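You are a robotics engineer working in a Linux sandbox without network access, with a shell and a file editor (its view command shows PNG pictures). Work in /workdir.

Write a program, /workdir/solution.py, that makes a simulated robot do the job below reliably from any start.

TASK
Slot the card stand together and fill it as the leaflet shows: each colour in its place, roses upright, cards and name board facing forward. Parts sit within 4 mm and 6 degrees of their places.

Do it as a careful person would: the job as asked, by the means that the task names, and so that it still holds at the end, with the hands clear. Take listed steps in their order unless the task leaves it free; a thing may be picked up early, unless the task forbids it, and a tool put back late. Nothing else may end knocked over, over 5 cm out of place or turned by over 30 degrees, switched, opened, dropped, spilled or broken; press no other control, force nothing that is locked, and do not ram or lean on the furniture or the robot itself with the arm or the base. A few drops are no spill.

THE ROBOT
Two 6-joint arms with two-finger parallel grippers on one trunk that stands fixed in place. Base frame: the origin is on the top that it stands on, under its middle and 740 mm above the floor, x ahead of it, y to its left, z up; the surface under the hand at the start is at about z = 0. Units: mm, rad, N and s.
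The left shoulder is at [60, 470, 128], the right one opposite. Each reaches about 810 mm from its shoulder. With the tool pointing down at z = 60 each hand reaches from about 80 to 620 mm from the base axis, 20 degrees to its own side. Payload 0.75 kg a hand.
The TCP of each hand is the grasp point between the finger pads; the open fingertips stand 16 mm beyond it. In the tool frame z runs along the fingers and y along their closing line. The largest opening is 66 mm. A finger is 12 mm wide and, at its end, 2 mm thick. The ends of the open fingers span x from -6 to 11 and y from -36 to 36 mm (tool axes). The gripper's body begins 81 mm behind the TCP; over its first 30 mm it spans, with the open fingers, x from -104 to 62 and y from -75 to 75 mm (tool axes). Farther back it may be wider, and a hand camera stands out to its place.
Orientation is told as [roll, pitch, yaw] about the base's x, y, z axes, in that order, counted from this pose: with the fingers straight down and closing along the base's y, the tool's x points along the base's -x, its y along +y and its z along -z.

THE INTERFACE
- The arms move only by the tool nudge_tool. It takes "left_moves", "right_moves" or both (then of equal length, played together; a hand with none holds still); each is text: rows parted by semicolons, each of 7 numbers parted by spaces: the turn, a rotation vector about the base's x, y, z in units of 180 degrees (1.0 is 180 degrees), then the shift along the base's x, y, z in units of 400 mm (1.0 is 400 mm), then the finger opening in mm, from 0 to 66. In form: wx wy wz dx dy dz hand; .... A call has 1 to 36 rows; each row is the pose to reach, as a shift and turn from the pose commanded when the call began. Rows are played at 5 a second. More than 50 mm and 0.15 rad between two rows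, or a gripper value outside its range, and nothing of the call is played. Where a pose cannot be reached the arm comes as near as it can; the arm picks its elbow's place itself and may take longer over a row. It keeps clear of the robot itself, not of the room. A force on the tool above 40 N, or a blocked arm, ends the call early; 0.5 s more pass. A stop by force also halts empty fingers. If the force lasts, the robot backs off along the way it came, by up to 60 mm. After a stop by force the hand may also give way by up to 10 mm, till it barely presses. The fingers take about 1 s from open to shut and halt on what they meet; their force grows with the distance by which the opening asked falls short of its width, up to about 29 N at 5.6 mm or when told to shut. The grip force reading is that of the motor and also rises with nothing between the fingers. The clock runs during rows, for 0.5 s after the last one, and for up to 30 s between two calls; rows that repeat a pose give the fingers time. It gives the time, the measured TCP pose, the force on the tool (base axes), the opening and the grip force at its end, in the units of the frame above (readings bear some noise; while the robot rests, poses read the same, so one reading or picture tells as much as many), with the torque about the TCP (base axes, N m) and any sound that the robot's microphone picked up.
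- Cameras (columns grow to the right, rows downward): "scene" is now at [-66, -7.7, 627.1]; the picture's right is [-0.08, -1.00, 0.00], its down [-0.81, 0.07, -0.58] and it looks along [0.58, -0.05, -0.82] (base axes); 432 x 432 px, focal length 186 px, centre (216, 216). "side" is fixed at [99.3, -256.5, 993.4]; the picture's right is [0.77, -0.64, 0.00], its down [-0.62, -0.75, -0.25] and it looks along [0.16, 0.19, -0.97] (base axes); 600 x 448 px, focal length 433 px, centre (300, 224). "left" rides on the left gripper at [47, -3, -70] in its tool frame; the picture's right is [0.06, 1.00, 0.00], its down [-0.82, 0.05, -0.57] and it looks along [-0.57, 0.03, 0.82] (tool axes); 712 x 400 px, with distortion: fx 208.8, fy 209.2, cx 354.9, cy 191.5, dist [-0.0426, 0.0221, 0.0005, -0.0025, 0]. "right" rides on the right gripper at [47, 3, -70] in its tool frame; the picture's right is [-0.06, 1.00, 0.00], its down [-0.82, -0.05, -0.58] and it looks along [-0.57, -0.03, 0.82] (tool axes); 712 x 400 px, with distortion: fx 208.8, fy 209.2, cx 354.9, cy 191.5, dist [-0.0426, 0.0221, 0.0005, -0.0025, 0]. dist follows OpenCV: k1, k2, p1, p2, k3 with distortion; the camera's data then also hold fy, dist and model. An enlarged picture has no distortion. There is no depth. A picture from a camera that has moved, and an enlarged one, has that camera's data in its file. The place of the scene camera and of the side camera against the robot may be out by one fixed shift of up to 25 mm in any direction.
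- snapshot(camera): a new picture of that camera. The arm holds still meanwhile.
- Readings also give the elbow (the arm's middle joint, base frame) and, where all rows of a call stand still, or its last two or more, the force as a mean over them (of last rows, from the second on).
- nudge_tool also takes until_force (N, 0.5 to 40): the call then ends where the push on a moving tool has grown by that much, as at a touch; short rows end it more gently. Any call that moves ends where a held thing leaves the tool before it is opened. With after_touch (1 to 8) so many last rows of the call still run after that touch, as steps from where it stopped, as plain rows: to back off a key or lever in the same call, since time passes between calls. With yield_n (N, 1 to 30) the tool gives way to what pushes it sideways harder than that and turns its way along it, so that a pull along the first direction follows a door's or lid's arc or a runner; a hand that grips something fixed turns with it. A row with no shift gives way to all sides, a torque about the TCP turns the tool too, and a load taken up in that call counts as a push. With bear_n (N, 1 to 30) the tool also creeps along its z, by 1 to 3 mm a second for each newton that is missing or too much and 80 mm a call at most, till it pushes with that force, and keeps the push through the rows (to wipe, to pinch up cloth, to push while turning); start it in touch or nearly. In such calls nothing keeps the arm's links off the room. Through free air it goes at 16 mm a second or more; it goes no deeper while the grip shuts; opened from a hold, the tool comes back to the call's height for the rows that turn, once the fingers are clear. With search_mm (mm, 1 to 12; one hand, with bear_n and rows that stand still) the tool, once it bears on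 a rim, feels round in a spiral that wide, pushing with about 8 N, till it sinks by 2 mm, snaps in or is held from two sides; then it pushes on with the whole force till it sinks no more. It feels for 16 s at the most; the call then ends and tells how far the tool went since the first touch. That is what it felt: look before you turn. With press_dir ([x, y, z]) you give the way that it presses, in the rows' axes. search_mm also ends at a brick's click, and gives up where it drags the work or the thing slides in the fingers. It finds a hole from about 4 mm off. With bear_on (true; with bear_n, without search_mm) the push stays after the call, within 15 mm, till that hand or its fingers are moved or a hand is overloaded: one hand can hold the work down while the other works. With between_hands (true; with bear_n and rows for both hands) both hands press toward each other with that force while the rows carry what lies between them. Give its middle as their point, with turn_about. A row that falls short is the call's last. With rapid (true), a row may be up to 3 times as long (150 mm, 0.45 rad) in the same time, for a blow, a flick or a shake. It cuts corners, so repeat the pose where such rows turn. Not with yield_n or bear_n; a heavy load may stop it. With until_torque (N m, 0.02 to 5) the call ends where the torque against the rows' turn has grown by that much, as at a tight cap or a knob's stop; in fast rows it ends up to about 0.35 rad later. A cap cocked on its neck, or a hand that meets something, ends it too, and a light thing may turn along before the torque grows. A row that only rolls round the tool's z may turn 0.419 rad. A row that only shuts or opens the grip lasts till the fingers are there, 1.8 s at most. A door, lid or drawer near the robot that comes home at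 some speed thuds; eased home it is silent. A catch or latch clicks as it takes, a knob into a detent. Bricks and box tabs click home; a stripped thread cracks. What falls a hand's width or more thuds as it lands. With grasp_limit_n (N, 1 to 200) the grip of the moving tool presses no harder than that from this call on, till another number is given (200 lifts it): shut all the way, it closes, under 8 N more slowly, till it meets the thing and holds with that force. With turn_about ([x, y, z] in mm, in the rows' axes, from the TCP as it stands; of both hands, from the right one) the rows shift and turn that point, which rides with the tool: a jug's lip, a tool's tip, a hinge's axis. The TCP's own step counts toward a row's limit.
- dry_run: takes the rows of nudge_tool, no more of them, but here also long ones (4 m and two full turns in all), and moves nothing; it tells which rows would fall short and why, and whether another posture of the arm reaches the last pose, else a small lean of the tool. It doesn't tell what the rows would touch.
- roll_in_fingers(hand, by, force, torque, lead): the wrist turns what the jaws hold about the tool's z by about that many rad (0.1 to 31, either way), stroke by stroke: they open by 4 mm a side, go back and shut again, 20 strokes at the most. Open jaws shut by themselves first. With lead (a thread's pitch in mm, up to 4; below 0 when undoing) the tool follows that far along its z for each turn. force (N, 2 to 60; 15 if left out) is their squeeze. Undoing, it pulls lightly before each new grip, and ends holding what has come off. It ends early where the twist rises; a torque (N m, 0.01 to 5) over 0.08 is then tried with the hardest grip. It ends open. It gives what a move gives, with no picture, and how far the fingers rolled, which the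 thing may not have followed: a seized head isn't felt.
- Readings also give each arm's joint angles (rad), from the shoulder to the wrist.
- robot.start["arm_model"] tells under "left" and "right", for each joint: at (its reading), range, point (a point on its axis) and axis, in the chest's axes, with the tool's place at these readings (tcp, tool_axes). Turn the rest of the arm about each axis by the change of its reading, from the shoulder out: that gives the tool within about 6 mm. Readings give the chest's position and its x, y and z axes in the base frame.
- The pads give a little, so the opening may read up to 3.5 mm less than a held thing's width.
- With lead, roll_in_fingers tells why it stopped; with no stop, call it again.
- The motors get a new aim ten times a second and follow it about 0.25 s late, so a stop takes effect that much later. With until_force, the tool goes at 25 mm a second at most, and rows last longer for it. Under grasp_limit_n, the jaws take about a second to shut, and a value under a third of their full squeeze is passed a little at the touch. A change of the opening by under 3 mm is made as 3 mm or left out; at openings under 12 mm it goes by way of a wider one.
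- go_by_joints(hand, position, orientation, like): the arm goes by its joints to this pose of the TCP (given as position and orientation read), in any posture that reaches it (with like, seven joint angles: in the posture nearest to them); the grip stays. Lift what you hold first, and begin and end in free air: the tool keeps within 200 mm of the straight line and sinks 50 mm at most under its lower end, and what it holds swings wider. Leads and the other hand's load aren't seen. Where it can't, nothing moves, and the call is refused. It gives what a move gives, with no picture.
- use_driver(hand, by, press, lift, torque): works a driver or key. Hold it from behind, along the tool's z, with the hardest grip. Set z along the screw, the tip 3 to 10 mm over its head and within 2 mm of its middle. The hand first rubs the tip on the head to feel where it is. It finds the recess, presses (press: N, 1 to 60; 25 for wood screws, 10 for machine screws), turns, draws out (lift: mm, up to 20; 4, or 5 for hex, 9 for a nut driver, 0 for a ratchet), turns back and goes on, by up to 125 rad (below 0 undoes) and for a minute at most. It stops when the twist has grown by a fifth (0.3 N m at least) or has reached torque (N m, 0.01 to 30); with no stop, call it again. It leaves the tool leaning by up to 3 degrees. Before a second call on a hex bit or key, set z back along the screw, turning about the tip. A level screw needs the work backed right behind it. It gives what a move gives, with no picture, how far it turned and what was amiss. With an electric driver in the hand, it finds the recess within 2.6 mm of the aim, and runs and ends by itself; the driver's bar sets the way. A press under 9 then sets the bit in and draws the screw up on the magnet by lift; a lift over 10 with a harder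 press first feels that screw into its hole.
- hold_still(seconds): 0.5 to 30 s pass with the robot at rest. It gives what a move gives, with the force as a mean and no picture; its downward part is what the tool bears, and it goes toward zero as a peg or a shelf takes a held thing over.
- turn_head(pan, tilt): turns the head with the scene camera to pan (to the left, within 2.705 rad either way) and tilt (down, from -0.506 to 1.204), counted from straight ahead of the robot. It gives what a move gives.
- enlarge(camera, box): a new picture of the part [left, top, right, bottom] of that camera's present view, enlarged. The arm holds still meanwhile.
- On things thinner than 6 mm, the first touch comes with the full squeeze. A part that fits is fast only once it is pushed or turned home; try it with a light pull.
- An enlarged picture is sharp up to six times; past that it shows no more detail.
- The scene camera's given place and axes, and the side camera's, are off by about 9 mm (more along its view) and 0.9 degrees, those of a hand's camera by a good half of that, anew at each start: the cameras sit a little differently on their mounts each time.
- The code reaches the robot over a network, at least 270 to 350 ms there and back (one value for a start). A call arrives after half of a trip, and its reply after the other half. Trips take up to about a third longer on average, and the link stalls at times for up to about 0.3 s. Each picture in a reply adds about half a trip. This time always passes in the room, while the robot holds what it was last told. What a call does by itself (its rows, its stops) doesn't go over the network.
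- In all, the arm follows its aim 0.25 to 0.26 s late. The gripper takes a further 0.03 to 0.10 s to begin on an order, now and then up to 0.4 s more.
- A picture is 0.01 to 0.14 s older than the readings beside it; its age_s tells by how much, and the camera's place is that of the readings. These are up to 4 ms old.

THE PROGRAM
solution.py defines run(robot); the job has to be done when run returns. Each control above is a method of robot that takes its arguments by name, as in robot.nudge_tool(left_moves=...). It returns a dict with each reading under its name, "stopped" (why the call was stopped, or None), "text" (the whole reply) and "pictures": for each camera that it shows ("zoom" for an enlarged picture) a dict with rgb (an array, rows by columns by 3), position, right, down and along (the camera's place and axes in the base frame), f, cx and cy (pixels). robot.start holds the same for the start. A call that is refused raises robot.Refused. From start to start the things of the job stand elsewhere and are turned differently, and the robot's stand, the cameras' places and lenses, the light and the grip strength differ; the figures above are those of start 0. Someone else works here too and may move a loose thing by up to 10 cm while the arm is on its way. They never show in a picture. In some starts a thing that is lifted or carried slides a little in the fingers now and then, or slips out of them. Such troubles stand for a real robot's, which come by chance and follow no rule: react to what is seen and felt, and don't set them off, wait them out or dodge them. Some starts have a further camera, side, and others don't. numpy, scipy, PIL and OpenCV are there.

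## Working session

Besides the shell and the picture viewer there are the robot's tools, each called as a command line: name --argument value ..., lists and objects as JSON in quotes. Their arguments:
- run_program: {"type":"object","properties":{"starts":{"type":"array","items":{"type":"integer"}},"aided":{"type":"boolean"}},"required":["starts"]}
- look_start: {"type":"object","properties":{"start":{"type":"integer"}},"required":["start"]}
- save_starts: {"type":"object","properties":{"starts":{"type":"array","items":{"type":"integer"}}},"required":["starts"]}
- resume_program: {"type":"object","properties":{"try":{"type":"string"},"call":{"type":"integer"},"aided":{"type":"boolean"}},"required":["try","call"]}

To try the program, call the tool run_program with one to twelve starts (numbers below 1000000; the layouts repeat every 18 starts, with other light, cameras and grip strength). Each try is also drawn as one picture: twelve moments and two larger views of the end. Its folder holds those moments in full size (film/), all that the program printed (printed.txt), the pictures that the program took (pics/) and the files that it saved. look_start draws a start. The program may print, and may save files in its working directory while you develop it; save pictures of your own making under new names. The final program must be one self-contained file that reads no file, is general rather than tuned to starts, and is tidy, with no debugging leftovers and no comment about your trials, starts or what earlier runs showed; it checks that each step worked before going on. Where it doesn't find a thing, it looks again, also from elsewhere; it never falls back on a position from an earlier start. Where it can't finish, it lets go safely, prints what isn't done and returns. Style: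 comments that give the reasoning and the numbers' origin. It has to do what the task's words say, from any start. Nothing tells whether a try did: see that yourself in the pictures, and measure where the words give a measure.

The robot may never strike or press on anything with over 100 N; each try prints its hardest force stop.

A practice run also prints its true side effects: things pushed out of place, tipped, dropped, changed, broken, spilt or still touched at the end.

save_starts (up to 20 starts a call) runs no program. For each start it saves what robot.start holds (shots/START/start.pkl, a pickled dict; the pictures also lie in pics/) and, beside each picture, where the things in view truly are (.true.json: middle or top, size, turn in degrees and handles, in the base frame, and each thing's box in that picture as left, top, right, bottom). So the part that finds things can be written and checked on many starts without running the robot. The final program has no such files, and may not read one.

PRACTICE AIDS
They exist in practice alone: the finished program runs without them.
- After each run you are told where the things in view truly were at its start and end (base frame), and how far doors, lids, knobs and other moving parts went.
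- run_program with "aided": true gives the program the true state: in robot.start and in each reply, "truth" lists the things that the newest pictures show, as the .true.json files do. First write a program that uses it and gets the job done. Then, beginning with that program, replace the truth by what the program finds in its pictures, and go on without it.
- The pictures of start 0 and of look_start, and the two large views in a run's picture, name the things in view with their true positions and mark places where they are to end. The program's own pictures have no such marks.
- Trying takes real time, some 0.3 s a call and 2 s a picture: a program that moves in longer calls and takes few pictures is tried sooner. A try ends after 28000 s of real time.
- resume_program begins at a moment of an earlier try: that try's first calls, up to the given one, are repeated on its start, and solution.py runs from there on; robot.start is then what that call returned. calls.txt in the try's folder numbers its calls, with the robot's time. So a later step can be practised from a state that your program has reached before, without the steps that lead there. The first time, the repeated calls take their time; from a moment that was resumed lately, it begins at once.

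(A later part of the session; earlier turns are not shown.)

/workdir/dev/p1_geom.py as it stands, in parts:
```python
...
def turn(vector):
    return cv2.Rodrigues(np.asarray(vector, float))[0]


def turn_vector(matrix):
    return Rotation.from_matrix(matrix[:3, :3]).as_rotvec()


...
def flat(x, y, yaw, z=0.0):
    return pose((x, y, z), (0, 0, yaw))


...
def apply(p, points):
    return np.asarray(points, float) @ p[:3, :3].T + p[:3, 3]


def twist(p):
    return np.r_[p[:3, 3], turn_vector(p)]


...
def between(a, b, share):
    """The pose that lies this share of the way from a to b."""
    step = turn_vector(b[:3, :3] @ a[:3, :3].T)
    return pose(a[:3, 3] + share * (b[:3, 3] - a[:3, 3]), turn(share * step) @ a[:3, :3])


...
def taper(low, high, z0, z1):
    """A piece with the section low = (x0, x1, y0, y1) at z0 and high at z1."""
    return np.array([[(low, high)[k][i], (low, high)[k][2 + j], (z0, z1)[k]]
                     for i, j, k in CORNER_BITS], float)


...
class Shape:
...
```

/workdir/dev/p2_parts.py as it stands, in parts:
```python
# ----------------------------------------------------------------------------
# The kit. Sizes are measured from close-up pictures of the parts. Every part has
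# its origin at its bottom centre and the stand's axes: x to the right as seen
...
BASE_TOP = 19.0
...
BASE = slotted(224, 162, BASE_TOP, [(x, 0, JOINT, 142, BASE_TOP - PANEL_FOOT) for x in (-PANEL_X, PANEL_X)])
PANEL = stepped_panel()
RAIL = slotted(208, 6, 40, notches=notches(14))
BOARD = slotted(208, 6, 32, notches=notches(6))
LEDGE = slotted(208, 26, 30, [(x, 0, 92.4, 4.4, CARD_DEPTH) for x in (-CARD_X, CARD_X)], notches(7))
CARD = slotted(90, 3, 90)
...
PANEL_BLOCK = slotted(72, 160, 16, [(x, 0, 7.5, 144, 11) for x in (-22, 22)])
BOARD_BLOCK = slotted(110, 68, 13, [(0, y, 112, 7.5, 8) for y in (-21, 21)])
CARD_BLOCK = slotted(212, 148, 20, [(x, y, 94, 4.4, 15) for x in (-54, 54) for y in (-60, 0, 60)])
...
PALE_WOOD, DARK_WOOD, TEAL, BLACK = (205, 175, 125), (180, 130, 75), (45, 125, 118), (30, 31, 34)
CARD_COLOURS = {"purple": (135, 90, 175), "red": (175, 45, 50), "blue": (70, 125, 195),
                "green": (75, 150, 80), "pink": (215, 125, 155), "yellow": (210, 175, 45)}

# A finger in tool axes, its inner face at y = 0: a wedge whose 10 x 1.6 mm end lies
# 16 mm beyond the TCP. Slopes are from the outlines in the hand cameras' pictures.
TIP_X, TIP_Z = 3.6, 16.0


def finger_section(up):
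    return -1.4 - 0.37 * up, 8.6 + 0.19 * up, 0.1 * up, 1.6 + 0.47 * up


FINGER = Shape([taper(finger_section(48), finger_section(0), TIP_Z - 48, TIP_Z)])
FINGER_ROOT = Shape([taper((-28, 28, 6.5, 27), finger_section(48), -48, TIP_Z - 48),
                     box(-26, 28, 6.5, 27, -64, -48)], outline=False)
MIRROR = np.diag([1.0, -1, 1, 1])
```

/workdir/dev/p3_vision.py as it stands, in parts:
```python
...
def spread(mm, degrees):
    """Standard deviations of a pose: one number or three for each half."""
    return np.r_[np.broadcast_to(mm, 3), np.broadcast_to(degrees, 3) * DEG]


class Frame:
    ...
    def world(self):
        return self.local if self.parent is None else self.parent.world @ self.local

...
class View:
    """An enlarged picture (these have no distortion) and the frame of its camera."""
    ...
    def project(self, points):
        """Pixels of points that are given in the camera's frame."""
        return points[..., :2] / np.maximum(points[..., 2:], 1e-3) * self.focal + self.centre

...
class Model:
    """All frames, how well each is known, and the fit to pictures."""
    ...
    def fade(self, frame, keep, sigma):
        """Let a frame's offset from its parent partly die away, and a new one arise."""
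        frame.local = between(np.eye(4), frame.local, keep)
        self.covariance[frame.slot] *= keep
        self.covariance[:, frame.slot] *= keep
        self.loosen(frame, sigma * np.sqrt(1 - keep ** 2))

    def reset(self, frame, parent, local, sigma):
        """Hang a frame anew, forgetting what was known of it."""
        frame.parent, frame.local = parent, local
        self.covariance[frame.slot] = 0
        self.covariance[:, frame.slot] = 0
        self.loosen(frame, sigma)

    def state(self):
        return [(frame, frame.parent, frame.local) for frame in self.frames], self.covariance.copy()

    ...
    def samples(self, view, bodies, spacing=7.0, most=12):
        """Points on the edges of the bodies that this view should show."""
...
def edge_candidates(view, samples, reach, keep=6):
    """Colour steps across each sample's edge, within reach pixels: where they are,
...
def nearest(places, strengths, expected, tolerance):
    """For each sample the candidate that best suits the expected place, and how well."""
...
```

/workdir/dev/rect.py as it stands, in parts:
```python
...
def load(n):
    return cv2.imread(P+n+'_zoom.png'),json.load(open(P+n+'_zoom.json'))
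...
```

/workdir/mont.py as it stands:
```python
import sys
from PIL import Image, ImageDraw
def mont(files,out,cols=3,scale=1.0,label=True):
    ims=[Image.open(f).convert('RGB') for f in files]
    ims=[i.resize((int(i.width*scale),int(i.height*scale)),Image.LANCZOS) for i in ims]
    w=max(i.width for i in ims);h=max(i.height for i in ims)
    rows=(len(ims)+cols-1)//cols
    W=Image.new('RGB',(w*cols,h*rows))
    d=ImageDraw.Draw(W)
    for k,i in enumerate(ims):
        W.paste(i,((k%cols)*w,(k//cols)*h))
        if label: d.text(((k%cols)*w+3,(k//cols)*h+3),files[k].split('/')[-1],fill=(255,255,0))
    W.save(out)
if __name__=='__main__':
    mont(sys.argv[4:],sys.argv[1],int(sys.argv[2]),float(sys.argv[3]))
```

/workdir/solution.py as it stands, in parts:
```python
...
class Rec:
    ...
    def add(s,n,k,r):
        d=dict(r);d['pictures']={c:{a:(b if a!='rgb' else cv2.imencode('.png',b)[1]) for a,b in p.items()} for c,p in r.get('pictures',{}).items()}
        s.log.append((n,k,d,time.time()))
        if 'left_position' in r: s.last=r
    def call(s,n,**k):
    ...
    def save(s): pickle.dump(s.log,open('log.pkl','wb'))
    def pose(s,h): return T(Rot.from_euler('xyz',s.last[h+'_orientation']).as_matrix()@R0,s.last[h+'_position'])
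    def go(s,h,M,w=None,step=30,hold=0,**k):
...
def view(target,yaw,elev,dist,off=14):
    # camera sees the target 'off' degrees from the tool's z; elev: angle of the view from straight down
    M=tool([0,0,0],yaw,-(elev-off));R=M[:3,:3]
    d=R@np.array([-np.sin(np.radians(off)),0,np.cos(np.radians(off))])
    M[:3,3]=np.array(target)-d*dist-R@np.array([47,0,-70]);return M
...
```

```bash
cd /workdir && python3 - <<'E'
s=open('dev/p2_parts.py').read()
i=s.index("# A finger in tool axes")
s=s[:i]+'''# A finger in tool axes, its inner face at y = 0: a wedge whose 10 x 1.6 mm end lies
# 16 mm beyond the TCP. Slopes are from the outlines in the hand cameras' pictures.
TIP_X, TIP_Z = 3.6, 16.0
WIDEST = 66.0


def finger_section(up):
    return -1.4 - 0.37 * up, 8.6 + 0.19 * up, 0.1 * up, 1.6 + 0.47 * up


FINGER_WEDGE = taper(finger_section(48), finger_section(0), TIP_Z - 48, TIP_Z)
FINGER_ROOT = [taper((-28, 28, 6.5, 27), finger_section(48), -48, TIP_Z - 48), box(-26, 28, 6.5, 27, -81, -48)]
FINGERS = {side: Shape([FINGER_WEDGE * [1, side, 1]]) for side in (1, -1)}
FINGER_ROOTS = {side: Shape([piece * [1, side, 1] for piece in FINGER_ROOT], outline=False) for side in (1, -1)}
# Behind the fingers: their rail, the camera housings on either side, and the wrist.
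PALM = Shape([box(-38, 32, -75, 75, -122, -81), box(-120, -38, -26, 26, -140, -81),
              box(32, 62, -20, 20, -122, -81), box(-45, 40, -38, 38, -225, -122)], outline=False)
FOREARM = Shape([box(-30, 30, -32, 32, -35, 320)], outline=False)
UPPER_ARM = Shape([box(-25, 40, -42, 42, 0, 320)], outline=False)
'''
open('dev/p2_parts.py','w').write(s)
E
cat > dev/p4_arm.py <<'E'


# ----------------------------------------------------------------------------
# Arms. Link lengths are those of robot.start["arm_model"]. The readings are off by
# fixed errors (of the arm's mount and of each joint's zero), which the fit learns.
# ----------------------------------------------------------------------------

SHOULDER = np.array([60.0, 470, 128])
# For each joint: the step to it from the one before, and its axis.
JOINTS = [((0, 0, 0), 2), ((0, 0, 0), 1), ((60, 0, 300), 1), ((0, 0, 0), 2), ((0, 0, 300), 1), ((0, 0, 0), 2)]
UPPER, LOWER, WRIST = np.hypot(60, 300), 300.0, 200.0
ZERO_DOUBT = (1.6, 0.6, 0.6, 3.5, 2.0, 2.2)     # degrees; the wrist is off by most
# Within the joints' ranges, and clear of a straight elbow or wrist.
JOINT_LOW = np.array([-2.6, -1.2, 0.48, -1.9, 0.3, -2.9])
JOINT_HIGH = np.array([2.6, 1.12, 2.75, 1.9, 2.12, 2.9])
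DOWN = np.diag([-1.0, 1, -1])       # the tool's axes at roll = pitch = yaw = 0
UP = np.array([0.0, 0, 1])


def link_poses(angles):
    """Each joint's pose against the one before; angles may be a stack of postures."""
    angles = np.asarray(angles, float)
    links = np.zeros(angles.shape + (4, 4)) + np.eye(4)
    for joint, (step, axis) in enumerate(JOINTS):
        i, j = (axis + 1) % 3, (axis + 2) % 3
        link = links[..., joint, :, :]
        link[..., i, i] = link[..., j, j] = np.cos(angles[..., joint])
        link[..., j, i] = np.sin(angles[..., joint])
        link[..., i, j] = -link[..., j, i]
        link[..., :3, 3] = step
    return links


def chain_poses(mount, angles):
    """Poses of the six links and of the tool."""
    links = np.moveaxis(link_poses(angles), -3, 0)
    return list(itertools.accumulate([mount, *links, pose((0, 0, WRIST))], np.matmul))[1:]


def joint_angles(mount, tools):
    """The elbow-up posture for each tool pose; out of reach, the elbow comes out straight."""
    local = inv(mount) @ tools
    wrist = local[..., :3, 3] - WRIST * local[..., :3, 2]
    far = np.linalg.norm(wrist, axis=-1)
    lean = np.arctan2(np.hypot(wrist[..., 0], wrist[..., 1]), wrist[..., 2])
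    at_shoulder, at_wrist = (np.arccos(np.clip((a * a + far ** 2 - b * b) / (2 * a * far), -1, 1))
                             for a, b in ((UPPER, LOWER), (LOWER, UPPER)))
    angles = np.zeros(far.shape + (6,))
    angles[..., 0] = np.arctan2(wrist[..., 1], wrist[..., 0])
    angles[..., 1] = lean - at_shoulder - np.arctan2(60, 300)
    angles[..., 2] = lean + at_wrist - angles[..., 1]
    rest = np.swapaxes(chain_poses(np.eye(4), angles)[2][..., :3, :3], -1, -2) @ local[..., :3, :3]
    angles[..., 3] = np.arctan2(rest[..., 1, 2], rest[..., 0, 2])
    angles[..., 4] = np.arccos(np.clip(rest[..., 2, 2], -1, 1))
    angles[..., 5] = np.arctan2(rest[..., 2, 1], -rest[..., 2, 0])
    return angles


def slack(angles):
    """How far (rad) a posture is inside the limits."""
    return np.minimum(angles - JOINT_LOW, JOINT_HIGH - angles).min(-1)


def shifted(p, shift):
    return pose(shift) @ p


def camera_pose(picture):
    axes = Rotation.from_matrix(np.c_[picture["right"], picture["down"], picture["along"]]).as_matrix()
    return pose(picture["position"], axes)


class Stopped(Exception):
    """A move was cut short by a force on the tool."""


class Arm:
    def __init__(self, model, name, start):
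        self.model, self.name = model, name
        self.side = 1 if name == "left" else -1
        self.shoulder = pose(SHOULDER * [1, self.side, 1])
        self.mount = parent = model.add(Frame("mount", None, self.shoulder), spread(2.5, (0.4, 0.4, 0.8)))
        self.links, self.zeros = [], []
        for (_, axis), doubt in zip(JOINTS, ZERO_DOUBT):
            self.links.append(model.add(Frame("link", parent, np.eye(4))))
            parent = model.add(Frame("zero", self.links[-1], np.eye(4)), spread(0, doubt), free=[3 + axis])
            self.zeros.append(parent)
        flange = model.add(Frame("flange", parent, pose((0, 0, WRIST))))
        self.hand = model.add(Frame("hand", flange, np.eye(4)), self.WOBBLE)
        self.aim = self.tool_reading(start)
        self.lens = inv(self.aim) @ camera_pose(start["pictures"][name])
        self.camera = model.add(Frame(name, self.hand, self.lens), spread(4, 0.5))
        self.fingers = [model.add(Frame("finger", self.hand, np.eye(4), FINGERS[side])) for side in (1, -1)]
        for finger, side in zip(self.fingers, (1, -1)):
            model.add(Frame("root", finger, np.eye(4), FINGER_ROOTS[side]))
        for parent, shape in ((self.hand, PALM), (self.zeros[3], FOREARM), (self.zeros[1], UPPER_ARM)):
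            model.add(Frame("arm", parent, np.eye(4), shape))
        self.angles = joint_angles(self.shoulder, self.aim)
        # The rows count from the commanded pose, which no reading tells: it is kept here.
        self.aim[:3, :3] = DOWN
        # By how much the command has to exceed the pose wanted: shift and turn, in axes
        # that go outward from the shoulder, round it, and up.
        self.lead = np.array([0, 0, 0, 0, -0.015, 0])
        self.opening = WIDEST
        self.held = None
        self.read(start)

    WOBBLE = spread(0.35, 0.08)     # what the fixed errors leave unexplained

    def tool_reading(self, reply):
        axes = Rotation.from_euler("xyz", reply[self.name + "_orientation"]).as_matrix()
        return pose(reply[self.name + "_position"], axes @ DOWN)

    def set_tool(self, reading):
        before = chain_poses(self.shoulder, self.angles)[-1]
        moved = np.linalg.norm(twist(inv(before) @ reading) * [1, 1, 1, 200, 200, 200])
        self.model.fade(self.hand, np.exp(-(moved + 1) / 150), self.WOBBLE)
        self.angles = joint_angles(self.shoulder, reading)
        for link, local in zip(self.links, link_poses(self.angles)):
            link.local = local

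    def read(self, reply):
        self.set_tool(self.tool_reading(reply))
        self.width = reply[self.name + "_width"]
        self.force = np.array(reply[self.name + "_force"], float)
        for finger, side in zip(self.fingers, (1, -1)):
            finger.local = pose((0, side * self.width / 2, 0))

    @property
    def zero_errors(self):
        return np.array([turn_vector(zero.local)[axis] for zero, (_, axis) in zip(self.zeros, JOINTS)])

    def posture(self, tools):
        """The joint readings at which the tool truly has these poses."""
        return joint_angles(self.mount.world, tools @ inv(self.hand.local)) - self.zero_errors

    def chain(self, angles):
        """Where the links and the tool truly are at these joint readings."""
        poses = chain_poses(self.mount.world, angles + self.zero_errors)
        return poses[:-1] + [poses[-1] @ self.hand.local]

    def command(self, angles, extra=0):
        reading = chain_poses(self.shoulder, angles)[-1]
        heading = turn(UP * angles[0])
        lead = self.lead + extra
        return pose(reading[:3, 3] + heading @ lead[:3], turn(heading @ lead[3:]) @ reading[:3, :3])

    def rows(self, aims):
        """The text for nudge_tool that leads through these commanded poses."""
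        steps = [np.r_[turn_vector(aim[:3, :3] @ self.aim[:3, :3].T) / np.pi, (aim - self.aim)[:3, 3] / 400]
                 for aim in aims]
        return ";".join(" ".join(f"{value:.6f}" for value in step) + f" {self.opening:.1f}" for step in steps)

    def miss(self, goal, point):
        """How far the tool is short of a goal: shift of a point (tool axes) and turn,
        in the axes of the lead."""
        tool = self.hand.world
        heading = turn(-UP * self.angles[0])
        return np.r_[heading @ (apply(goal, point) - apply(tool, point)),
                     heading @ turn_vector(goal[:3, :3] @ tool[:3, :3].T)]


def spaced(first, last, step, turn_step):
    """Poses from after the first to the last, in even steps of at most this size."""
    way = twist(inv(first) @ last)
    count = int(np.ceil(max(np.linalg.norm(way[:3]) / step, np.linalg.norm(way[3:]) / turn_step, 1e-6)))
    return [between(first, last, (k + 1) / count) for k in range(count)]


class Cell:
    """The robot with its cameras, and the model that is kept in step with it."""

    def __init__(self, robot):
        self.robot, self.model = robot, Model()
        start = robot.start
        self.left, self.right = self.arms = [Arm(self.model, name, start) for name in ("left", "right")]
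        self.scene = self.model.add(Frame("scene", None, camera_pose(start["pictures"]["scene"])), spread(13, 0.8))
        self.lenses = {name: View(picture, None) for name, picture in start["pictures"].items()}

    def other(self, arm):
        return self.arms[arm is self.left]

    def play(self, arm, aims, **options):
        """Send commanded poses, with rows put in between where they are far apart."""
        aims = [step for before, aim in zip([arm.aim] + aims, aims) for step in spaced(before, aim, 45, 0.14)]
        # 20 rows turn by less than half a turn, so the rotation vectors never wrap.
        for first in range(0, len(aims), 20):
            batch = aims[first:first + 20]
            reply = self.robot.nudge_tool(**{arm.name + "_moves": arm.rows(batch)}, **options)
            arm.aim = batch[-1]
            for each in self.arms:
                each.read(reply)
            if reply["stopped"]:
                arm.aim = arm.command(arm.angles)
                raise Stopped(reply["stopped"])

    def line(self, arm, goal, step=25, **options):
        """Move the tool straight to a true pose."""
        self.play(arm, [arm.command(angles) for angles in arm.posture(np.array(spaced(arm.hand.world, goal, step, 0.1)))],
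                  **options)

    def grip(self, arm, opening, **options):
        arm.opening = opening
        self.play(arm, [arm.aim] * 2, **options)

    def dip(self, arm, goal, back, miss=np.zeros(6)):
        """Draw back by a vector, then come in to a goal. Always coming in the same way
        leaves the friction of the upright joints in the same state. The waist and the
        wrist's roll do not move with that, and stick within 1.4 mm and 0.25 degrees of
        their command: to make up for a miss, they are sent that much too far for a moment."""
        kick = np.sign(miss) * np.array([0, 1.4 * (abs(miss[1]) > 0.15), 0, 0.004 * (abs(miss[3]) > 0.005),
                                         0, 0.004 * (abs(miss[5]) > 0.003)])
        far = np.linalg.norm(back)
        rests = np.r_[np.arange(far, 6, -5), 4, 2, 0]
        way = [shifted(goal, back * rest / far) for rest in rests]
        postures = arm.posture(np.array(way))
        out = arm.posture(np.array(spaced(arm.hand.world, way[0], 12, 0.1)))
        self.play(arm, [arm.command(angles) for angles in out[:-1]] + [arm.command(postures[0], kick)] * 2
                  + [arm.command(angles) for angles in postures])

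    def learn(self, arm, miss, point, gain=1.0):
        """Add a miss at a point of the tool to the lead, which counts at the TCP."""
        lever = turn(-UP * arm.angles[0]) @ arm.hand.world[:3, :3] @ point
        arm.lead = arm.lead + gain * np.r_[miss[:3] - np.cross(miss[3:], lever), miss[3:]]

    def picture(self, camera, points=None, least=1.0):
        """An enlarged picture that shows these points, or else the whole view."""
        lens = self.lenses[camera.name]
        low, high = np.zeros(2), lens.size.astype(float)
        if points is not None:
            local = apply(inv(camera.world), points)
            pixels = np.clip(lens.project(local[local[:, 2] > 15]), 0, lens.size)
            if not len(pixels):
                return None
            # Enlarging gains nothing past six times.
            size = lens.size * np.clip((np.ptp(pixels, axis=0) / lens.size).max() * 1.05, 1 / 6, 1 / least)
            low = np.clip((pixels.min(0) + pixels.max(0) - size) / 2, 0, lens.size - size)
            high = low + size
        reply = self.robot.enlarge(camera=camera.name, box=[int(round(edge)) for edge in (*low, *high)])
        picture = reply["pictures"]["zoom"]
        for arm in self.arms:
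            if camera is arm.camera:
                # The arm creeps between readings; the picture tells where it was by then.
                arm.set_tool(camera_pose(picture) @ inv(arm.lens))
        return View(picture, camera)
E
cat > dev/h_dev.py <<'E'

# ---- dev helpers
import pickle,time,os,sys
np.set_printoptions(suppress=True,linewidth=200,precision=2)
LOG=open('log.txt','w')
def say(*a): print(*a,file=LOG,flush=True)
def tw(p): t=twist(p);return np.r_[t[:3],t[3:]/DEG].round(2)
def dg(t): return np.r_[t[:3],t[3:]/DEG].round(2)
COUNT=[0]
def draw(model,view,bodies,tag=''):
    im=view.rgb[...,::-1].copy();im=(255*(im/255.)**.8).astype('u1')
    s=model.samples(view,bodies,spacing=6,most=24)
    if len(s):
        p,q=edge_candidates(view,s,5);o,m=nearest(p,q,np.zeros(len(s)),1.0)
        for u,k in zip(s.pixel,m): cv2.circle(im,tuple((u*8).round().astype(int)),7,(0,255,0) if k>.2 else (0,0,255),-1,cv2.LINE_AA,3)
    os.makedirs('fit',exist_ok=True);COUNT[0]+=1;cv2.imwrite('fit/%03d_%s.jpg'%(COUNT[0],tag),im,[cv2.IMWRITE_JPEG_QUALITY,88]);return COUNT[0]
def scene_from_truth(m,truth):
    fl=spread([1,1,0],[0,0,.7]);B={};th={}
    for t in truth: th.setdefault(t['name'],[]).append(t)
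    F=lambda t,z=0:flat(t['centre'][0],t['centre'][1],t['yaw']*DEG,z)
    def add(n,par,loc,sh,col,sg): B[n]=m.add(Frame(n,par,loc,sh,col),sg);return B[n]
    add('base',None,F(th['card stand base'][0]),BASE,DARK_WOOD,fl)
    ps=th['stepped side panel'];c=np.mean([p['centre'] for p in ps],0)
    pb=add('pb',None,flat(c[0],c[1],ps[0]['yaw']*DEG),PANEL_BLOCK,DARK_WOOD,fl)
    for k,x in enumerate((22,-22)): add('panel%d'%k,pb,pose((x,0,5)),PANEL,PALE_WOOD,spread([.4,1,0],[0,.3,.3]))
    for k,t in enumerate(th['card ledge']): add('ledge%d'%k,None,F(t),LEDGE,PALE_WOOD,fl)
    c=np.mean([th['name board'][0]['centre'],th['back rail'][0]['centre']],0)
    bb=add('bb',None,flat(c[0],c[1],th['name board'][0]['yaw']*DEG),BOARD_BLOCK,DARK_WOOD,fl)
    add('board',bb,pose((0,-21,5)),BOARD,TEAL,spread([1,.4,0],[.5,0,.3]))
    add('rail',bb,pose((0,21,5)),RAIL,PALE_WOOD,spread([1,.4,0],[.5,0,.3]))
    cb=add('cb',None,F(th['wide slotted block'][0]),CARD_BLOCK,DARK_WOOD,fl)
    for (x,y),c in zip([(x,y) for y in(-60,0,60) for x in(-54,54)],['purple','blue','red','pink','yellow','green']):
        add(c,cb,pose((x,y,5)),CARD,CARD_COLOURS[c],spread([1,.5,0],[3,0,.3]))
    return B
def tool(p,yaw=0,pitch=0,roll=0): return pose(p,Rotation.from_euler('xyz',[roll,pitch,yaw],degrees=True).as_matrix()@DOWN)
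def viewpose(target,yaw,elev,dist,off=10):
    M=tool([0,0,0],yaw,-(elev-off));R=M[:3,:3];d=R@np.array([-np.sin(off*DEG),0,np.cos(off*DEG)])
    M[:3,3]=np.array(target)-d*dist-R@np.array([47,0,-70]);return M
def jmove(c,arm,goal):
    a,b=arm.angles,arm.posture(goal);n=int(np.ceil(abs(b-a).max()/.08))+1
    if slack(b)<-.05: say('LIMIT',b)
    c.play(arm,[arm.command(a+(b-a)*(1-np.cos(np.pi*(k+1)/n))/2) for k in range(n)])
def look(c,shots,bodies,tag='',groups=None):
    vs=[v for v in(c.picture(*s) for s in shots) if v];t=time.process_time();q=c.model.fit(vs,bodies,groups)
    ids=[draw(c.model,v,bodies,tag) for v in vs]
    say('look',tag,ids,'%.1fs'%(time.process_time()-t),' '.join('%s %.2f/%d'%(b.name,*k) for b,k in q.items() if k[1]>15));return q
E
cat > dev/x7.py <<'E'
def grasp_pose(place,along,flip,tilt):
    # tool pose in the part's frame: tip middle at place; along: unit vector of the plate's length
    x=np.array(along,float)*flip;z=-UP;y=np.cross(z,x)
    R=np.c_[x,y,z];R=turn(np.cross(UP,along)*tilt)@R   # tilt>0: wrist toward +along
    return pose(place,R)@pose((-TIP_X,0,-TIP_Z))
def run(robot):
    c=Cell(robot);m=c.model;B=scene_from_truth(m,robot.start['truth']);A=list(B.values());L,R=c.arms
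    jmove(c,L,tool([300,500,330]));jmove(c,R,tool([300,-500,330]))
    pts=lambda *bs:np.vstack([apply(b.world,b.shape.corners) for b in bs])
    look(c,[(c.scene,pts(B['base'],B['cb'],B['panel0'])),(c.scene,pts(B['base'],B['rail'],B['ledge0'],B['ledge1']))],A,'scene')
    base=B['base']
    if base.local[1,1]>0: m.reset(base,None,base.local@flat(0,0,np.pi),spread([1,1,0],[0,0,.5]))
    b=base.world[:3,3]
    for arm in c.arms:
        s=arm.side
        for tg,yaw,el,d in(([280,s*230,20],-40*s,15,330),(b,-70*s,40,300)):
            jmove(c,arm,viewpose(tg,yaw,el,d));look(c,[(arm.camera,)],A+arm.fingers,'cal',[arm.fingers,A])
        look(c,[(arm.camera,apply(arm.hand.world,[[0,45,16],[0,-45,16]])),(arm.camera,pts(base))],A+arm.fingers,'cal',[arm.fingers,A])
        say(arm.name,arm.zero_errors/DEG,tw(inv(arm.shoulder)@arm.mount.local),tw(arm.camera.local@inv(arm.lens)))
        jmove(c,arm,viewpose(b,-75*s,50,430))
    for name,slot in(('panel0',1),('panel1',-1)):
        P=B[name];G=grasp_pose([0,24,58],[0,1,0],-1,-25*DEG)
        L.opening=26;jmove(c,L,viewpose(P.world[:3,3]+[0,0,60],-35,45,260));look(c,[(L.camera,),(L.camera,pts(P))],A,'pre')
        g=P.world@G;back=-g[:3,2]*75;jmove(c,L,shifted(g,back+[0,0,15]));look(c,[(L.camera,)],A,'pre')
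        miss=np.zeros(6);tip=np.array([TIP_X,0,TIP_Z]);c.line(L,shifted(g,back*.15),10)
        for k in range(4):
            g=P.world@G;c.dip(L,g,back*.16,miss);miss=L.miss(g,tip);say('grasp miss',dg(miss),L.force)
            if np.linalg.norm(miss[:3])<1.2 and abs(miss[3:]).max()<.008: break
            c.learn(L,miss,tip)
        look(c,[(L.camera,)],A,'at');say('part in hand before',tw(inv(G)@inv(P.world)@L.hand.world))
        c.grip(L,0);c.grip(L,0);say('width',L.width,L.force)
        m.reset(P,L.hand,inv(L.hand.world)@P.world,spread(1,1));c.line(L,shifted(L.hand.world,[0,0,30]),5);say('width',L.width,L.force)
        look(c,[(L.camera,),(c.scene,pts(P))],A,'held');say('in hand',tw(P.local@G),dg(m.doubt(P,L.hand)))
        h=L.hand.world;c.line(L,shifted(h,[-70,25,80]),15)
        tgt=lambda dz:base.world@pose((70*slot,0,BASE_TOP+dz))
        pre=tgt(110)@inv(P.local);jmove(c,L,shifted(pre,[0,40,0]));c.line(L,tgt(12)@inv(P.local),15)
        def see(tag):
            f=apply(tgt(0),box(-25,25,-80,80,-10,50))
            look(c,[(L.camera,),(R.camera,pts(P,base)),(c.scene,f)],A,tag)
            say('  in hand',tw(P.local@G),'rel',tw(inv(tgt(0))@P.world),'doubt',dg(m.doubt(P,base)),'base',tw(base.world))
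        see('hover');miss=np.zeros(6)
        for k in range(5):
            g=tgt(4)@inv(P.local);pt=P.local[:3,3];c.dip(L,g,UP*12,miss);miss=L.miss(g,pt);say('hover miss',dg(miss),L.force)
            if k==1: see('hover');miss=L.miss(tgt(4)@inv(P.local),pt)
            c.learn(L,miss,pt,.7)
        for k in range(8):
            g=tgt(-5)@inv(P.local);pt=P.local[:3,3];c.dip(L,g,UP*14,miss);miss=L.miss(g,pt);say('try miss',dg(miss),L.force,L.width)
            see('try')
            if (inv(tgt(0))@P.world)[2,3]<-2.5: break
            miss[2:5]=0;c.learn(L,miss,pt,.6)
        c.line(L,tgt(-15)@inv(P.local),3);say(L.force);see('down')
        c.grip(L,20);m.reset(P,base,pose((70*slot,0,5)),spread([.4,1,.5],[.3,1,.3]));c.line(L,shifted(L.hand.world,-L.hand.world[:3,2]*75+[0,0,20]),10)
        look(c,[(L.camera,),(R.camera,pts(P,base)),(c.scene,pts(P,base))],A,'done');say('placed',tw(P.local))
        c.line(L,shifted(L.hand.world,[0,120,40]))
E
cat > dev/mk.sh <<'E'
#!/bin/bash
cd /workdir; cat dev/p[0-9]_*.py dev/h_dev.py "$@" > solution.py; python3 -m py_compile solution.py
E
chmod +x dev/mk.sh; dev/mk.sh dev/x7.py; python3 - <<'E'
import pickle,numpy as np,os
os.chdir('/tmp');exec(open('/workdir/solution.py').read())
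s=pickle.load(open('/workdir/shots/9/start.pkl','rb'))
class Rb: start=s
c=Cell(Rb);B=scene_from_truth(c.model,s['truth']);print(c.left.angles,s['left_joint angles'],tw(c.left.hand.world),s['left_position'])
G=grasp_pose([0,24,58],[0,1,0],-1,-25*DEG)
for n in('panel0','panel1'): g=B[n].world@G;print(tw(B[n].world),g.round(2),c.left.posture(g),c.left.posture(shifted(g,-g[:3,2]*75+[0,0,15])),c.left.posture(shifted(g,[0,0,30])),c.left.posture(shifted(g,[-70,25,110])))
for x in(70,-70): print(c.left.posture(B['base'].world@pose((x,0,19))@G),c.left.posture(shifted(B['base'].world@pose((x,0,129))@G,[0,40,0])))
print(tw(B['base'].world))
E
```

```text
Traceback (most recent call last):
  File "<stdin>", line 5, in <module>
KeyError: 'truth'
```

```bash
cd /workdir && cat dump.py; cat > /tmp/pre.py <<'E'
import pickle,numpy as np,os,json,glob
os.chdir('/tmp');exec(open('/workdir/solution.py').read())
def load(k):
    s=pickle.load(open('/workdir/shots/%d/start.pkl'%k,'rb'));th={}
    for f in glob.glob('/workdir/shots/%d/pics/*.true.json'%k):
        j=json.load(open(f));j=j if isinstance(j,list) else j['things']
        for t in j: th[t['name'],tuple(t['centre'])]=t
    s['truth']=list(th.values());return s
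E
cat /tmp/pre.py - > /tmp/a.py <<'E'
s=load(9)
class Rb: start=s
c=Cell(Rb);B=scene_from_truth(c.model,s['truth']);print(c.left.angles,s['left_joint angles'],tw(c.left.hand.world),s['left_position'])
G=grasp_pose([0,24,58],[0,1,0],-1,-25*DEG)
for n in('panel0','panel1'): g=B[n].world@G;print(tw(B[n].world),g.round(2),c.left.posture(g),c.left.posture(shifted(g,-g[:3,2]*75+[0,0,15])),c.left.posture(shifted(g,[0,0,30])),c.left.posture(shifted(g,[-70,25,110])))
for x in(70,-70): print(c.left.posture(B['base'].world@pose((x,0,19))@G),c.left.posture(shifted(B['base'].world@pose((x,0,129))@G,[0,40,0])))
print(tw(B['base'].world))
E
python3 /tmp/a.py
```

```text
import json,glob,sys
for s in range(18):
    things={}
    for c in ['scene','side','left','right']:
        try: d=json.load(open(f'shots/{s}/pics/000_{c}.true.json'))
        except: continue
        for t in d['things']:
            things[(t['name'],tuple(t['centre']))]=t
    print('== start',s)
    for k in sorted(things):
        t=things[k]; print('  ',t['name'],t['centre'],t['size'],t['yaw'],t['tilt'],{a:b for a,b in t.items() if a not in('name','centre','size','yaw','tilt','box','foot_top_z')} or '')
[-0.92  0.33  1.16  0.    1.66 -0.91] [0.918, 0.335, 0.0, 1.161, 0.0, 1.662, 0.911] [ 333.9   112.    214.6    -0.63 -179.48   -1.26] [333.9, 112.0, 214.6]
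[ 525.15  195.18    5.     -0.     -0.   -166.  ] [[ -0.22   0.97   0.1  530.11]
 [  0.88   0.24  -0.41 175.29]
 [ -0.42   0.    -0.91  79.02]
 [  0.     0.     0.     1.  ]] [-0.44  0.56  1.31 -0.39  1.02  1.05] [-0.39  0.43  1.25 -0.37  1.22  1.02] [-0.44  0.54  1.25 -0.38  1.09  1.02] [-0.46  0.23  1.47 -0.36  1.18  0.96]
[ 567.85  205.82    5.     -0.     -0.   -166.  ] [[ -0.22   0.97   0.1  572.81]
 [  0.88   0.24  -0.41 185.93]
 [ -0.42   0.    -0.91  79.02]
 [  0.     0.     0.     1.  ]] [-0.39  0.7   1.08 -0.39  1.13  1.06] [-0.34  0.58  1.   -0.37  1.33  1.04] [-0.39  0.67  1.01 -0.37  1.21  1.03] [-0.4   0.35  1.29 -0.36  1.25  1.  ]
[-1.24  0.42  1.51 -0.24  0.83  0.55] [-1.21  0.21  1.45 -0.21  1.1   0.51]
[-0.99  0.68  1.06 -0.3   1.07  0.77] [-0.95  0.51  0.99 -0.29  1.32  0.73]
[274. -32.   0.   0.   0. 175.]
```

run_program --starts '[9]' --aided true

```text
start 9: the program ran to its end; ended at 174 s after 110 calls; force stops 0; side effects: none; picture: runs/011_start9/film.png
truly, at the start (base frame, mm): card stand base middle [274.0, -32.0, 10.0], turned 175.0 degrees; stepped side panel middle [525.0, 195.0, 64.0], turned -166.0 degrees; stepped side panel middle [568.0, 206.0, 64.0], turned -166.0 degrees; card ledge middle [127.0, -243.0, 15.0], turned 90.0 degrees; card ledge middle [298.0, -276.0, 15.0], turned -84.0 degrees; card ledge middle [387.0, -264.0, 15.0], turned -84.0 degrees; name board middle [448.0, -272.0, 21.0], turned -83.0 degrees; back rail middle [490.0, -266.0, 25.0], turned -83.0 degrees; greeting card middle [246.0, 208.0, 50.0], turned -63.0 degrees; greeting card middle [252.0, 332.0, 50.0], turned -63.0 degrees; greeting card middle [188.0, 179.0, 50.0], turned -63.0 degrees; greeting card middle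 [296.0, 233.0, 50.0], turned -63.0 degrees; greeting card middle [140.0, 276.0, 50.0], turned -63.0 degrees; greeting card middle [198.0, 305.0, 50.0], turned -63.0 degrees; wide slotted block middle [220.0, 255.0, 10.0], turned -63.0 degrees; short slotted block middle [547.0, 201.0, 8.0], turned -76.0 degrees
truly, at the end (base frame, mm): card stand base middle [274.0, -31.0, 10.0], turned 174.0 degrees; stepped side panel middle [204.0, -24.0, 65.0], turned 174.0 degrees; stepped side panel middle [343.0, -38.0, 65.0], turned 174.0 degrees; card ledge middle [127.0, -243.0, 15.0], turned 90.0 degrees; card ledge middle [298.0, -276.0, 15.0], turned -84.0 degrees; card ledge middle [387.0, -264.0, 15.0], turned -84.0 degrees; name board middle [448.0, -272.0, 21.0], turned -83.0 degrees; back rail middle [490.0, -266.0, 25.0], turned -83.0 degrees; greeting card middle [246.0, 208.0, 50.0], turned -63.0 degrees; greeting card middle [252.0, 332.0, 50.0], turned -63.0 degrees; greeting card middle [188.0, 179.0, 50.0], turned -63.0 degrees; greeting card middle [296.0, 233.0, 50.0], turned -63.0 degrees; greeting card middle [140.0, 276.0, 50.0], turned -63.0 degrees; greeting card middle [198.0, 305.0, 50.0], turned -63.0 degrees; wide slotted block middle [220.0, 255.0, 10.0], turned -63.0 degrees; short slotted block middle [548.0, 201.0, 8.0], turned -76.0 degrees
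```

```bash
cd /workdir && cat runs/011_start9/log.txt | cut -c1-230
```

```text
look scene [1, 2] 0.5s base 1.00/255 pb 1.00/57 panel0 0.94/31 panel1 0.97/32 ledge0 1.00/106 ledge1 0.99/95 ledge2 1.00/93 bb 1.00/51 board 0.95/37 rail 1.00/41 cb 0.91/106 purple 1.00/33 blue 0.95/37 red 1.00/28 pink 0.90/41 yel
look cal [3] 0.3s base 1.00/82 pb 0.82/22 ledge0 1.00/31 rail 0.81/16 cb 0.98/64 blue 0.91/32 pink 0.75/36 yellow 0.81/21 green 0.65/26 finger 0.68/40 finger 0.68/40
look cal [4] 0.2s base 0.99/124 pb 0.93/42 panel0 0.86/21 ledge0 1.00/29 ledge1 0.97/30 ledge2 1.00/27 rail 0.71/17 finger 0.68/40 finger 0.60/40
look cal [5, 6] 0.3s base 0.96/170 ledge0 1.00/74 ledge1 0.96/139 ledge2 0.99/117 bb 0.98/60 board 1.00/47 rail 0.98/50 finger 0.71/49 finger 0.72/67
left [-0.29  0.15  0.25  0.96 -0.65  2.88] [-0.1   0.06  0.27 -0.07 -0.11 -0.07] [ 3.14  0.38 -0.11 -0.3   0.28 -0.07]
look cal [7] 0.4s base 0.91/104 pb 0.80/25 ledge0 1.00/16 ledge1 0.93/92 ledge2 1.00/79 bb 0.93/27 board 0.88/26 rail 0.81/21 cb 0.68/31 finger 0.59/44 finger 0.61/46
look cal [8] 0.2s base 1.00/123 pb 0.78/23 ledge2 1.00/28 board 0.97/35 rail 0.91/32 cb 1.00/28 pink 0.89/18 finger 0.60/45 finger 0.59/46
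look cal [9, 10] 0.3s base 0.95/199 pb 0.85/46 panel0 0.81/43 cb 0.99/79 blue 1.00/22 red 0.68/28 pink 0.95/44 green 0.82/38 finger 0.68/76 finger 0.71/62
right [-0.27 -0.55  0.35  3.08 -1.92  2.87] [-2.77 -1.27 -1.32  0.37 -0.12 -0.07] [-4.81  1.83  2.12 -0.05  0.04 -0.03]
look pre [11, 12] 0.3s base 1.00/71 pb 0.92/159 panel0 0.87/164 panel1 0.92/153 ledge1 1.00/51 ledge2 0.95/41 bb 0.90/21 board 1.00/17 rail 0.89/19
look pre [13] 0.1s base 0.96/103 pb 0.76/46 panel0 0.93/89 panel1 0.84/51 ledge0 0.74/31
grasp miss [ 2.   -2.67 -3.44 -0.3   0.01  0.34] [ 0.3 -0.4  1.4]
grasp miss [ 1.75  0.2   1.76  0.29 -0.28 -0.16] [-2.4  1.9  1.6]
grasp miss [ 1.21  0.26  2.05  0.08 -0.06  0.15] [-4.2  1.7  0.4]
grasp miss [-0.68  0.18 -0.84  0.05  0.05  0.44] [-3.2  2.1  1.7]
look at [14] 0.2s base 0.92/61 pb 0.32/84 panel0 0.19/31 panel1 0.78/60 ledge0 0.88/17
part in hand before [-0.82  0.23 -1.05  0.05 -0.01  0.42]
width 5.1 [-2.5  1.6  2.1]
width 5.1 [ 0.   0.4 -3.5]
look held [15, 16] 0.3s base 0.95/84 pb 0.56/153 panel0 0.55/125 panel1 0.85/111 ledge0 0.95/41
in hand [ 0.28 -0.96 -0.1   0.01  0.18 -0.36] [0.37 0.29 0.3  0.24 0.27 0.34]
look hover [17, 18, 19] 0.5s base 0.84/280 pb 0.91/74 panel0 0.64/138 ledge0 1.00/37 ledge1 0.94/35 ledge2 1.00/112 bb 0.94/17 board 0.89/45 rail 0.65/31 cb 0.89/44 pink 0.83/18
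  in hand [ 0.39 -0.71  0.14 -0.06  0.16 -0.32] rel [-1.61  1.79 15.31  0.1   0.35 -0.19] doubt [0.19 0.27 0.26 0.16 0.15 0.16] base [274.2  -31.8   -0.     0.    -0.   174.75]
hover miss [-3.8   0.61 -3.99 -0.11  0.53  0.14] [ 0.3 -0.6  2. ]
hover miss [-0.02  1.35  0.34 -0.06 -0.05  0.26] [-0.1 -1.7  1.7]
look hover [20, 21, 22] 0.4s base 0.77/263 pb 0.92/73 panel0 0.64/129 ledge0 1.00/28 ledge1 0.93/29 ledge2 0.98/111 board 0.92/36 rail 0.77/30 cb 0.95/39 pink 0.71/17
  in hand [ 0.42 -0.63  0.39 -0.06  0.27 -0.4 ] rel [ 1.65 -0.16  3.37 -0.35  0.02 -0.18] doubt [0.14 0.24 0.23 0.14 0.1  0.11] base [274.21 -31.81  -0.     0.    -0.   174.76]
hover miss [-0.59  0.57  1.73  0.21 -0.08 -0.3 ] [ 1.5 -2.4  1.6]
hover miss [ 0.25 -0.24  2.39 -0.05 -0.05  0.09] [ 1.5 -3.4  0.8]
hover miss [-0.49 -0.13  0.28 -0.07 -0.1   0.2 ] [ 0.3 -3.5  0.9]
try miss [-0.32 -0.05 -2.79  0.    0.37 -0.28] [ 0.4 -1.9  2. ] 5.1
look try [23, 24, 25] 0.5s base 0.74/265 pb 0.90/69 panel0 0.63/148 ledge0 0.96/27 ledge1 0.93/27 ledge2 0.99/110 board 0.91/32 rail 0.83/30 cb 0.92/36 pink 0.75/16
  in hand [ 0.44 -0.59  0.49 -0.04  0.31 -0.44] rel [ 0.53 -0.38 -2.37  0.15  0.12  0.27] doubt [0.13 0.22 0.22 0.12 0.08 0.09] base [274.21 -31.82  -0.     0.    -0.   174.77]
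try miss [ 1.36 -0.62 -1.78  0.01  0.03  0.07] [0.1 1.3 2.1] 5.1
look try [26, 27, 28] 0.5s base 0.65/266 pb 0.90/69 panel0 0.61/143 ledge0 0.96/27 ledge1 0.93/29 ledge2 0.99/111 board 0.94/33 rail 0.87/30 cb 0.92/36 pink 0.71/17
  in hand [ 0.46 -0.59  0.57  0.02  0.31 -0.45] rel [ 0.38 -1.65 -3.35 -0.02  0.01 -0.12] doubt [0.11 0.21 0.2  0.11 0.08 0.08] base [274.17 -31.79  -0.     0.    -0.   174.75]
[-0.9  1.2  2.4]
look down [29, 30, 31] 0.4s base 0.71/266 pb 0.97/60 panel0 0.59/159 ledge0 0.96/24 ledge1 0.96/27 ledge2 1.00/110 board 0.96/24 rail 0.73/30 cb 0.97/38
  in hand [ 0.45 -0.6   0.66  0.07  0.36 -0.48] rel [  0.07  -0.86 -10.91   0.19   0.06  -0.1 ] doubt [0.11 0.21 0.2  0.11 0.07 0.07] base [274.14 -31.76  -0.     0.    -0.   174.74]
look done [32, 33, 34] 0.4s base 0.87/247 pb 0.94/53 panel0 0.78/274 ledge0 0.84/37 ledge1 0.94/34 ledge2 0.99/135 bb 0.72/25 board 0.91/34 rail 0.71/31 cb 0.90/67 blue 1.00/16
placed [70.29 -0.62  5.92 -0.09  0.01 -0.26]
look pre [35, 36] 0.2s base 1.00/35 pb 0.95/172 panel1 0.81/175 ledge2 0.96/46 bb 1.00/28 board 1.00/18
look pre [37] 0.2s base 1.00/82 pb 0.99/84 panel0 0.93/27 panel1 0.97/89 ledge0 0.74/23
grasp miss [-0.25 -0.59 -2.54 -0.05  0.23 -0.05] [ 1.5 -0.5  2.3]
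grasp miss [ 1.55 -0.65  1.38  0.16 -0.2  -0.11] [-3.3  1.3  1. ]
grasp miss [ 1.31 -0.55  0.89  0.07 -0.28  0.17] [-6.4  2.5 -0.4]
grasp miss [ 0.03  1.28 -0.23 -0.16  0.    0.28] [-6.6  2.4  1.1]
look at [38] 0.1s base 0.97/61 pb 0.56/110 panel1 0.12/32 ledge0 0.79/19
part in hand before [-0.85 -1.02  0.42 -0.01  0.25  0.32]
width 5.1 [-5.3  2.9  0.6]
width 5.1 [-2.6  0.6 -3.1]
look held [39, 40] 0.2s base 0.93/81 pb 0.78/212 panel1 0.59/134 ledge0 0.93/40
in hand [ 1.14  0.41 -0.97  0.36 -0.05 -0.42] [0.3  0.35 0.33 0.2  0.24 0.3 ]
look hover [41, 42, 43] 0.5s base 0.82/256 pb 1.00/57 panel0 0.78/267 panel1 0.71/179 ledge0 1.00/50 ledge1 0.83/42 ledge2 0.97/116 bb 0.95/21 board 0.98/59 rail 0.96/48 cb 0.86/65 blue 0.72/29 red 1.00/19 pink 0.91/32 green 0.77/
  in hand [ 0.96  0.41 -0.34  0.44 -0.02 -0.36] rel [-2.75  2.22 13.95  0.66  0.44  0.33] doubt [0.18 0.2  0.17 0.11 0.14 0.14] base [274.02 -31.67  -0.     0.    -0.   174.71]
hover miss [-2.52 -0.62 -1.16  0.17  0.72 -0.45] [ 0.8 -1.6  1.4]
hover miss [-2.18 -1.09 -2.85 -0.13  0.29 -0.01] [ 0.6 -1.4  3.2]
look hover [44, 45, 46] 0.5s base 0.89/219 pb 1.00/54 panel0 0.79/269 panel1 0.79/298 ledge0 1.00/46 ledge1 0.97/36 ledge2 0.98/112 bb 0.95/19 board 0.96/53 rail 0.95/37 cb 0.86/65 blue 0.69/32 pink 0.94/32 green 0.71/17
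  in hand [ 0.85  0.25 -0.32  0.53 -0.05 -0.28] rel [-1.79  0.71  6.83  0.08  0.28 -0.15] doubt [0.12 0.16 0.13 0.08 0.09 0.09] base [274.   -31.65  -0.     0.    -0.   174.7 ]
hover miss [-0.38  0.94  2.03 -0.09 -0.04 -0.05] [ 0.7 -2.2  2.5]
hover miss [ 1.    0.99  3.45 -0.05 -0.35  0.1 ] [ 2.1 -3.6  1. ]
hover miss [ 0.32  0.03  0.39  0.01 -0.26  0.04] [ 2.1 -3.   1.1]
try miss [-0.58  0.93 -0.89  0.21  0.37  0.2 ] [ 2.2 -4.8  1.6] 5.1
look try [47, 48, 49] 0.5s base 0.71/185 pb 1.00/53 panel0 0.78/254 panel1 0.56/181 ledge0 0.97/39 ledge1 0.79/39 ledge2 0.98/111 bb 0.88/16 board 0.98/45 rail 0.88/34 cb 0.87/68 blue 0.70/33 pink 0.95/21
  in hand [ 0.83  0.24 -0.24  0.57  0.05 -0.25] rel [ 0.76  0.59 -5.13  0.12  0.07 -0.29] doubt [0.13 0.16 0.13 0.08 0.09 0.09] base [273.99 -31.62  -0.     0.    -0.   174.69]
[ 0.  -1.3  2.1]
look down [50, 51, 52] 0.6s base 0.84/159 pb 1.00/55 panel0 0.77/240 panel1 0.69/253 ledge0 0.97/35 ledge1 0.93/30 ledge2 0.98/110 board 1.00/42 rail 0.91/32 cb 0.86/66 blue 0.71/31
  in hand [ 0.78  0.19 -0.2   0.59  0.11 -0.13] rel [  0.51   0.98 -10.57   0.2    0.28  -0.18] doubt [0.12 0.15 0.12 0.07 0.08 0.08] base [273.97 -31.61   0.     0.    -0.   174.69]
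look done [53, 54, 55] 0.4s base 0.82/214 pb 1.00/87 panel0 0.82/257 panel1 0.78/289 ledge0 1.00/37 ledge1 0.92/53 ledge2 0.97/104 board 0.95/37 rail 0.95/21 cb 0.88/66 blue 0.82/28
placed [-69.85   0.15   6.01  -0.03  -0.11  -0.23]
```

```bash
cd /workdir && d=runs/011_start9/fit; python3 mont.py pics/a.png 3 0.9 $d/005* $d/012* $d/014* $d/015* $d/020* $d/021* $d/022* $d/033* $d/050*
```

```text
(no output)
```

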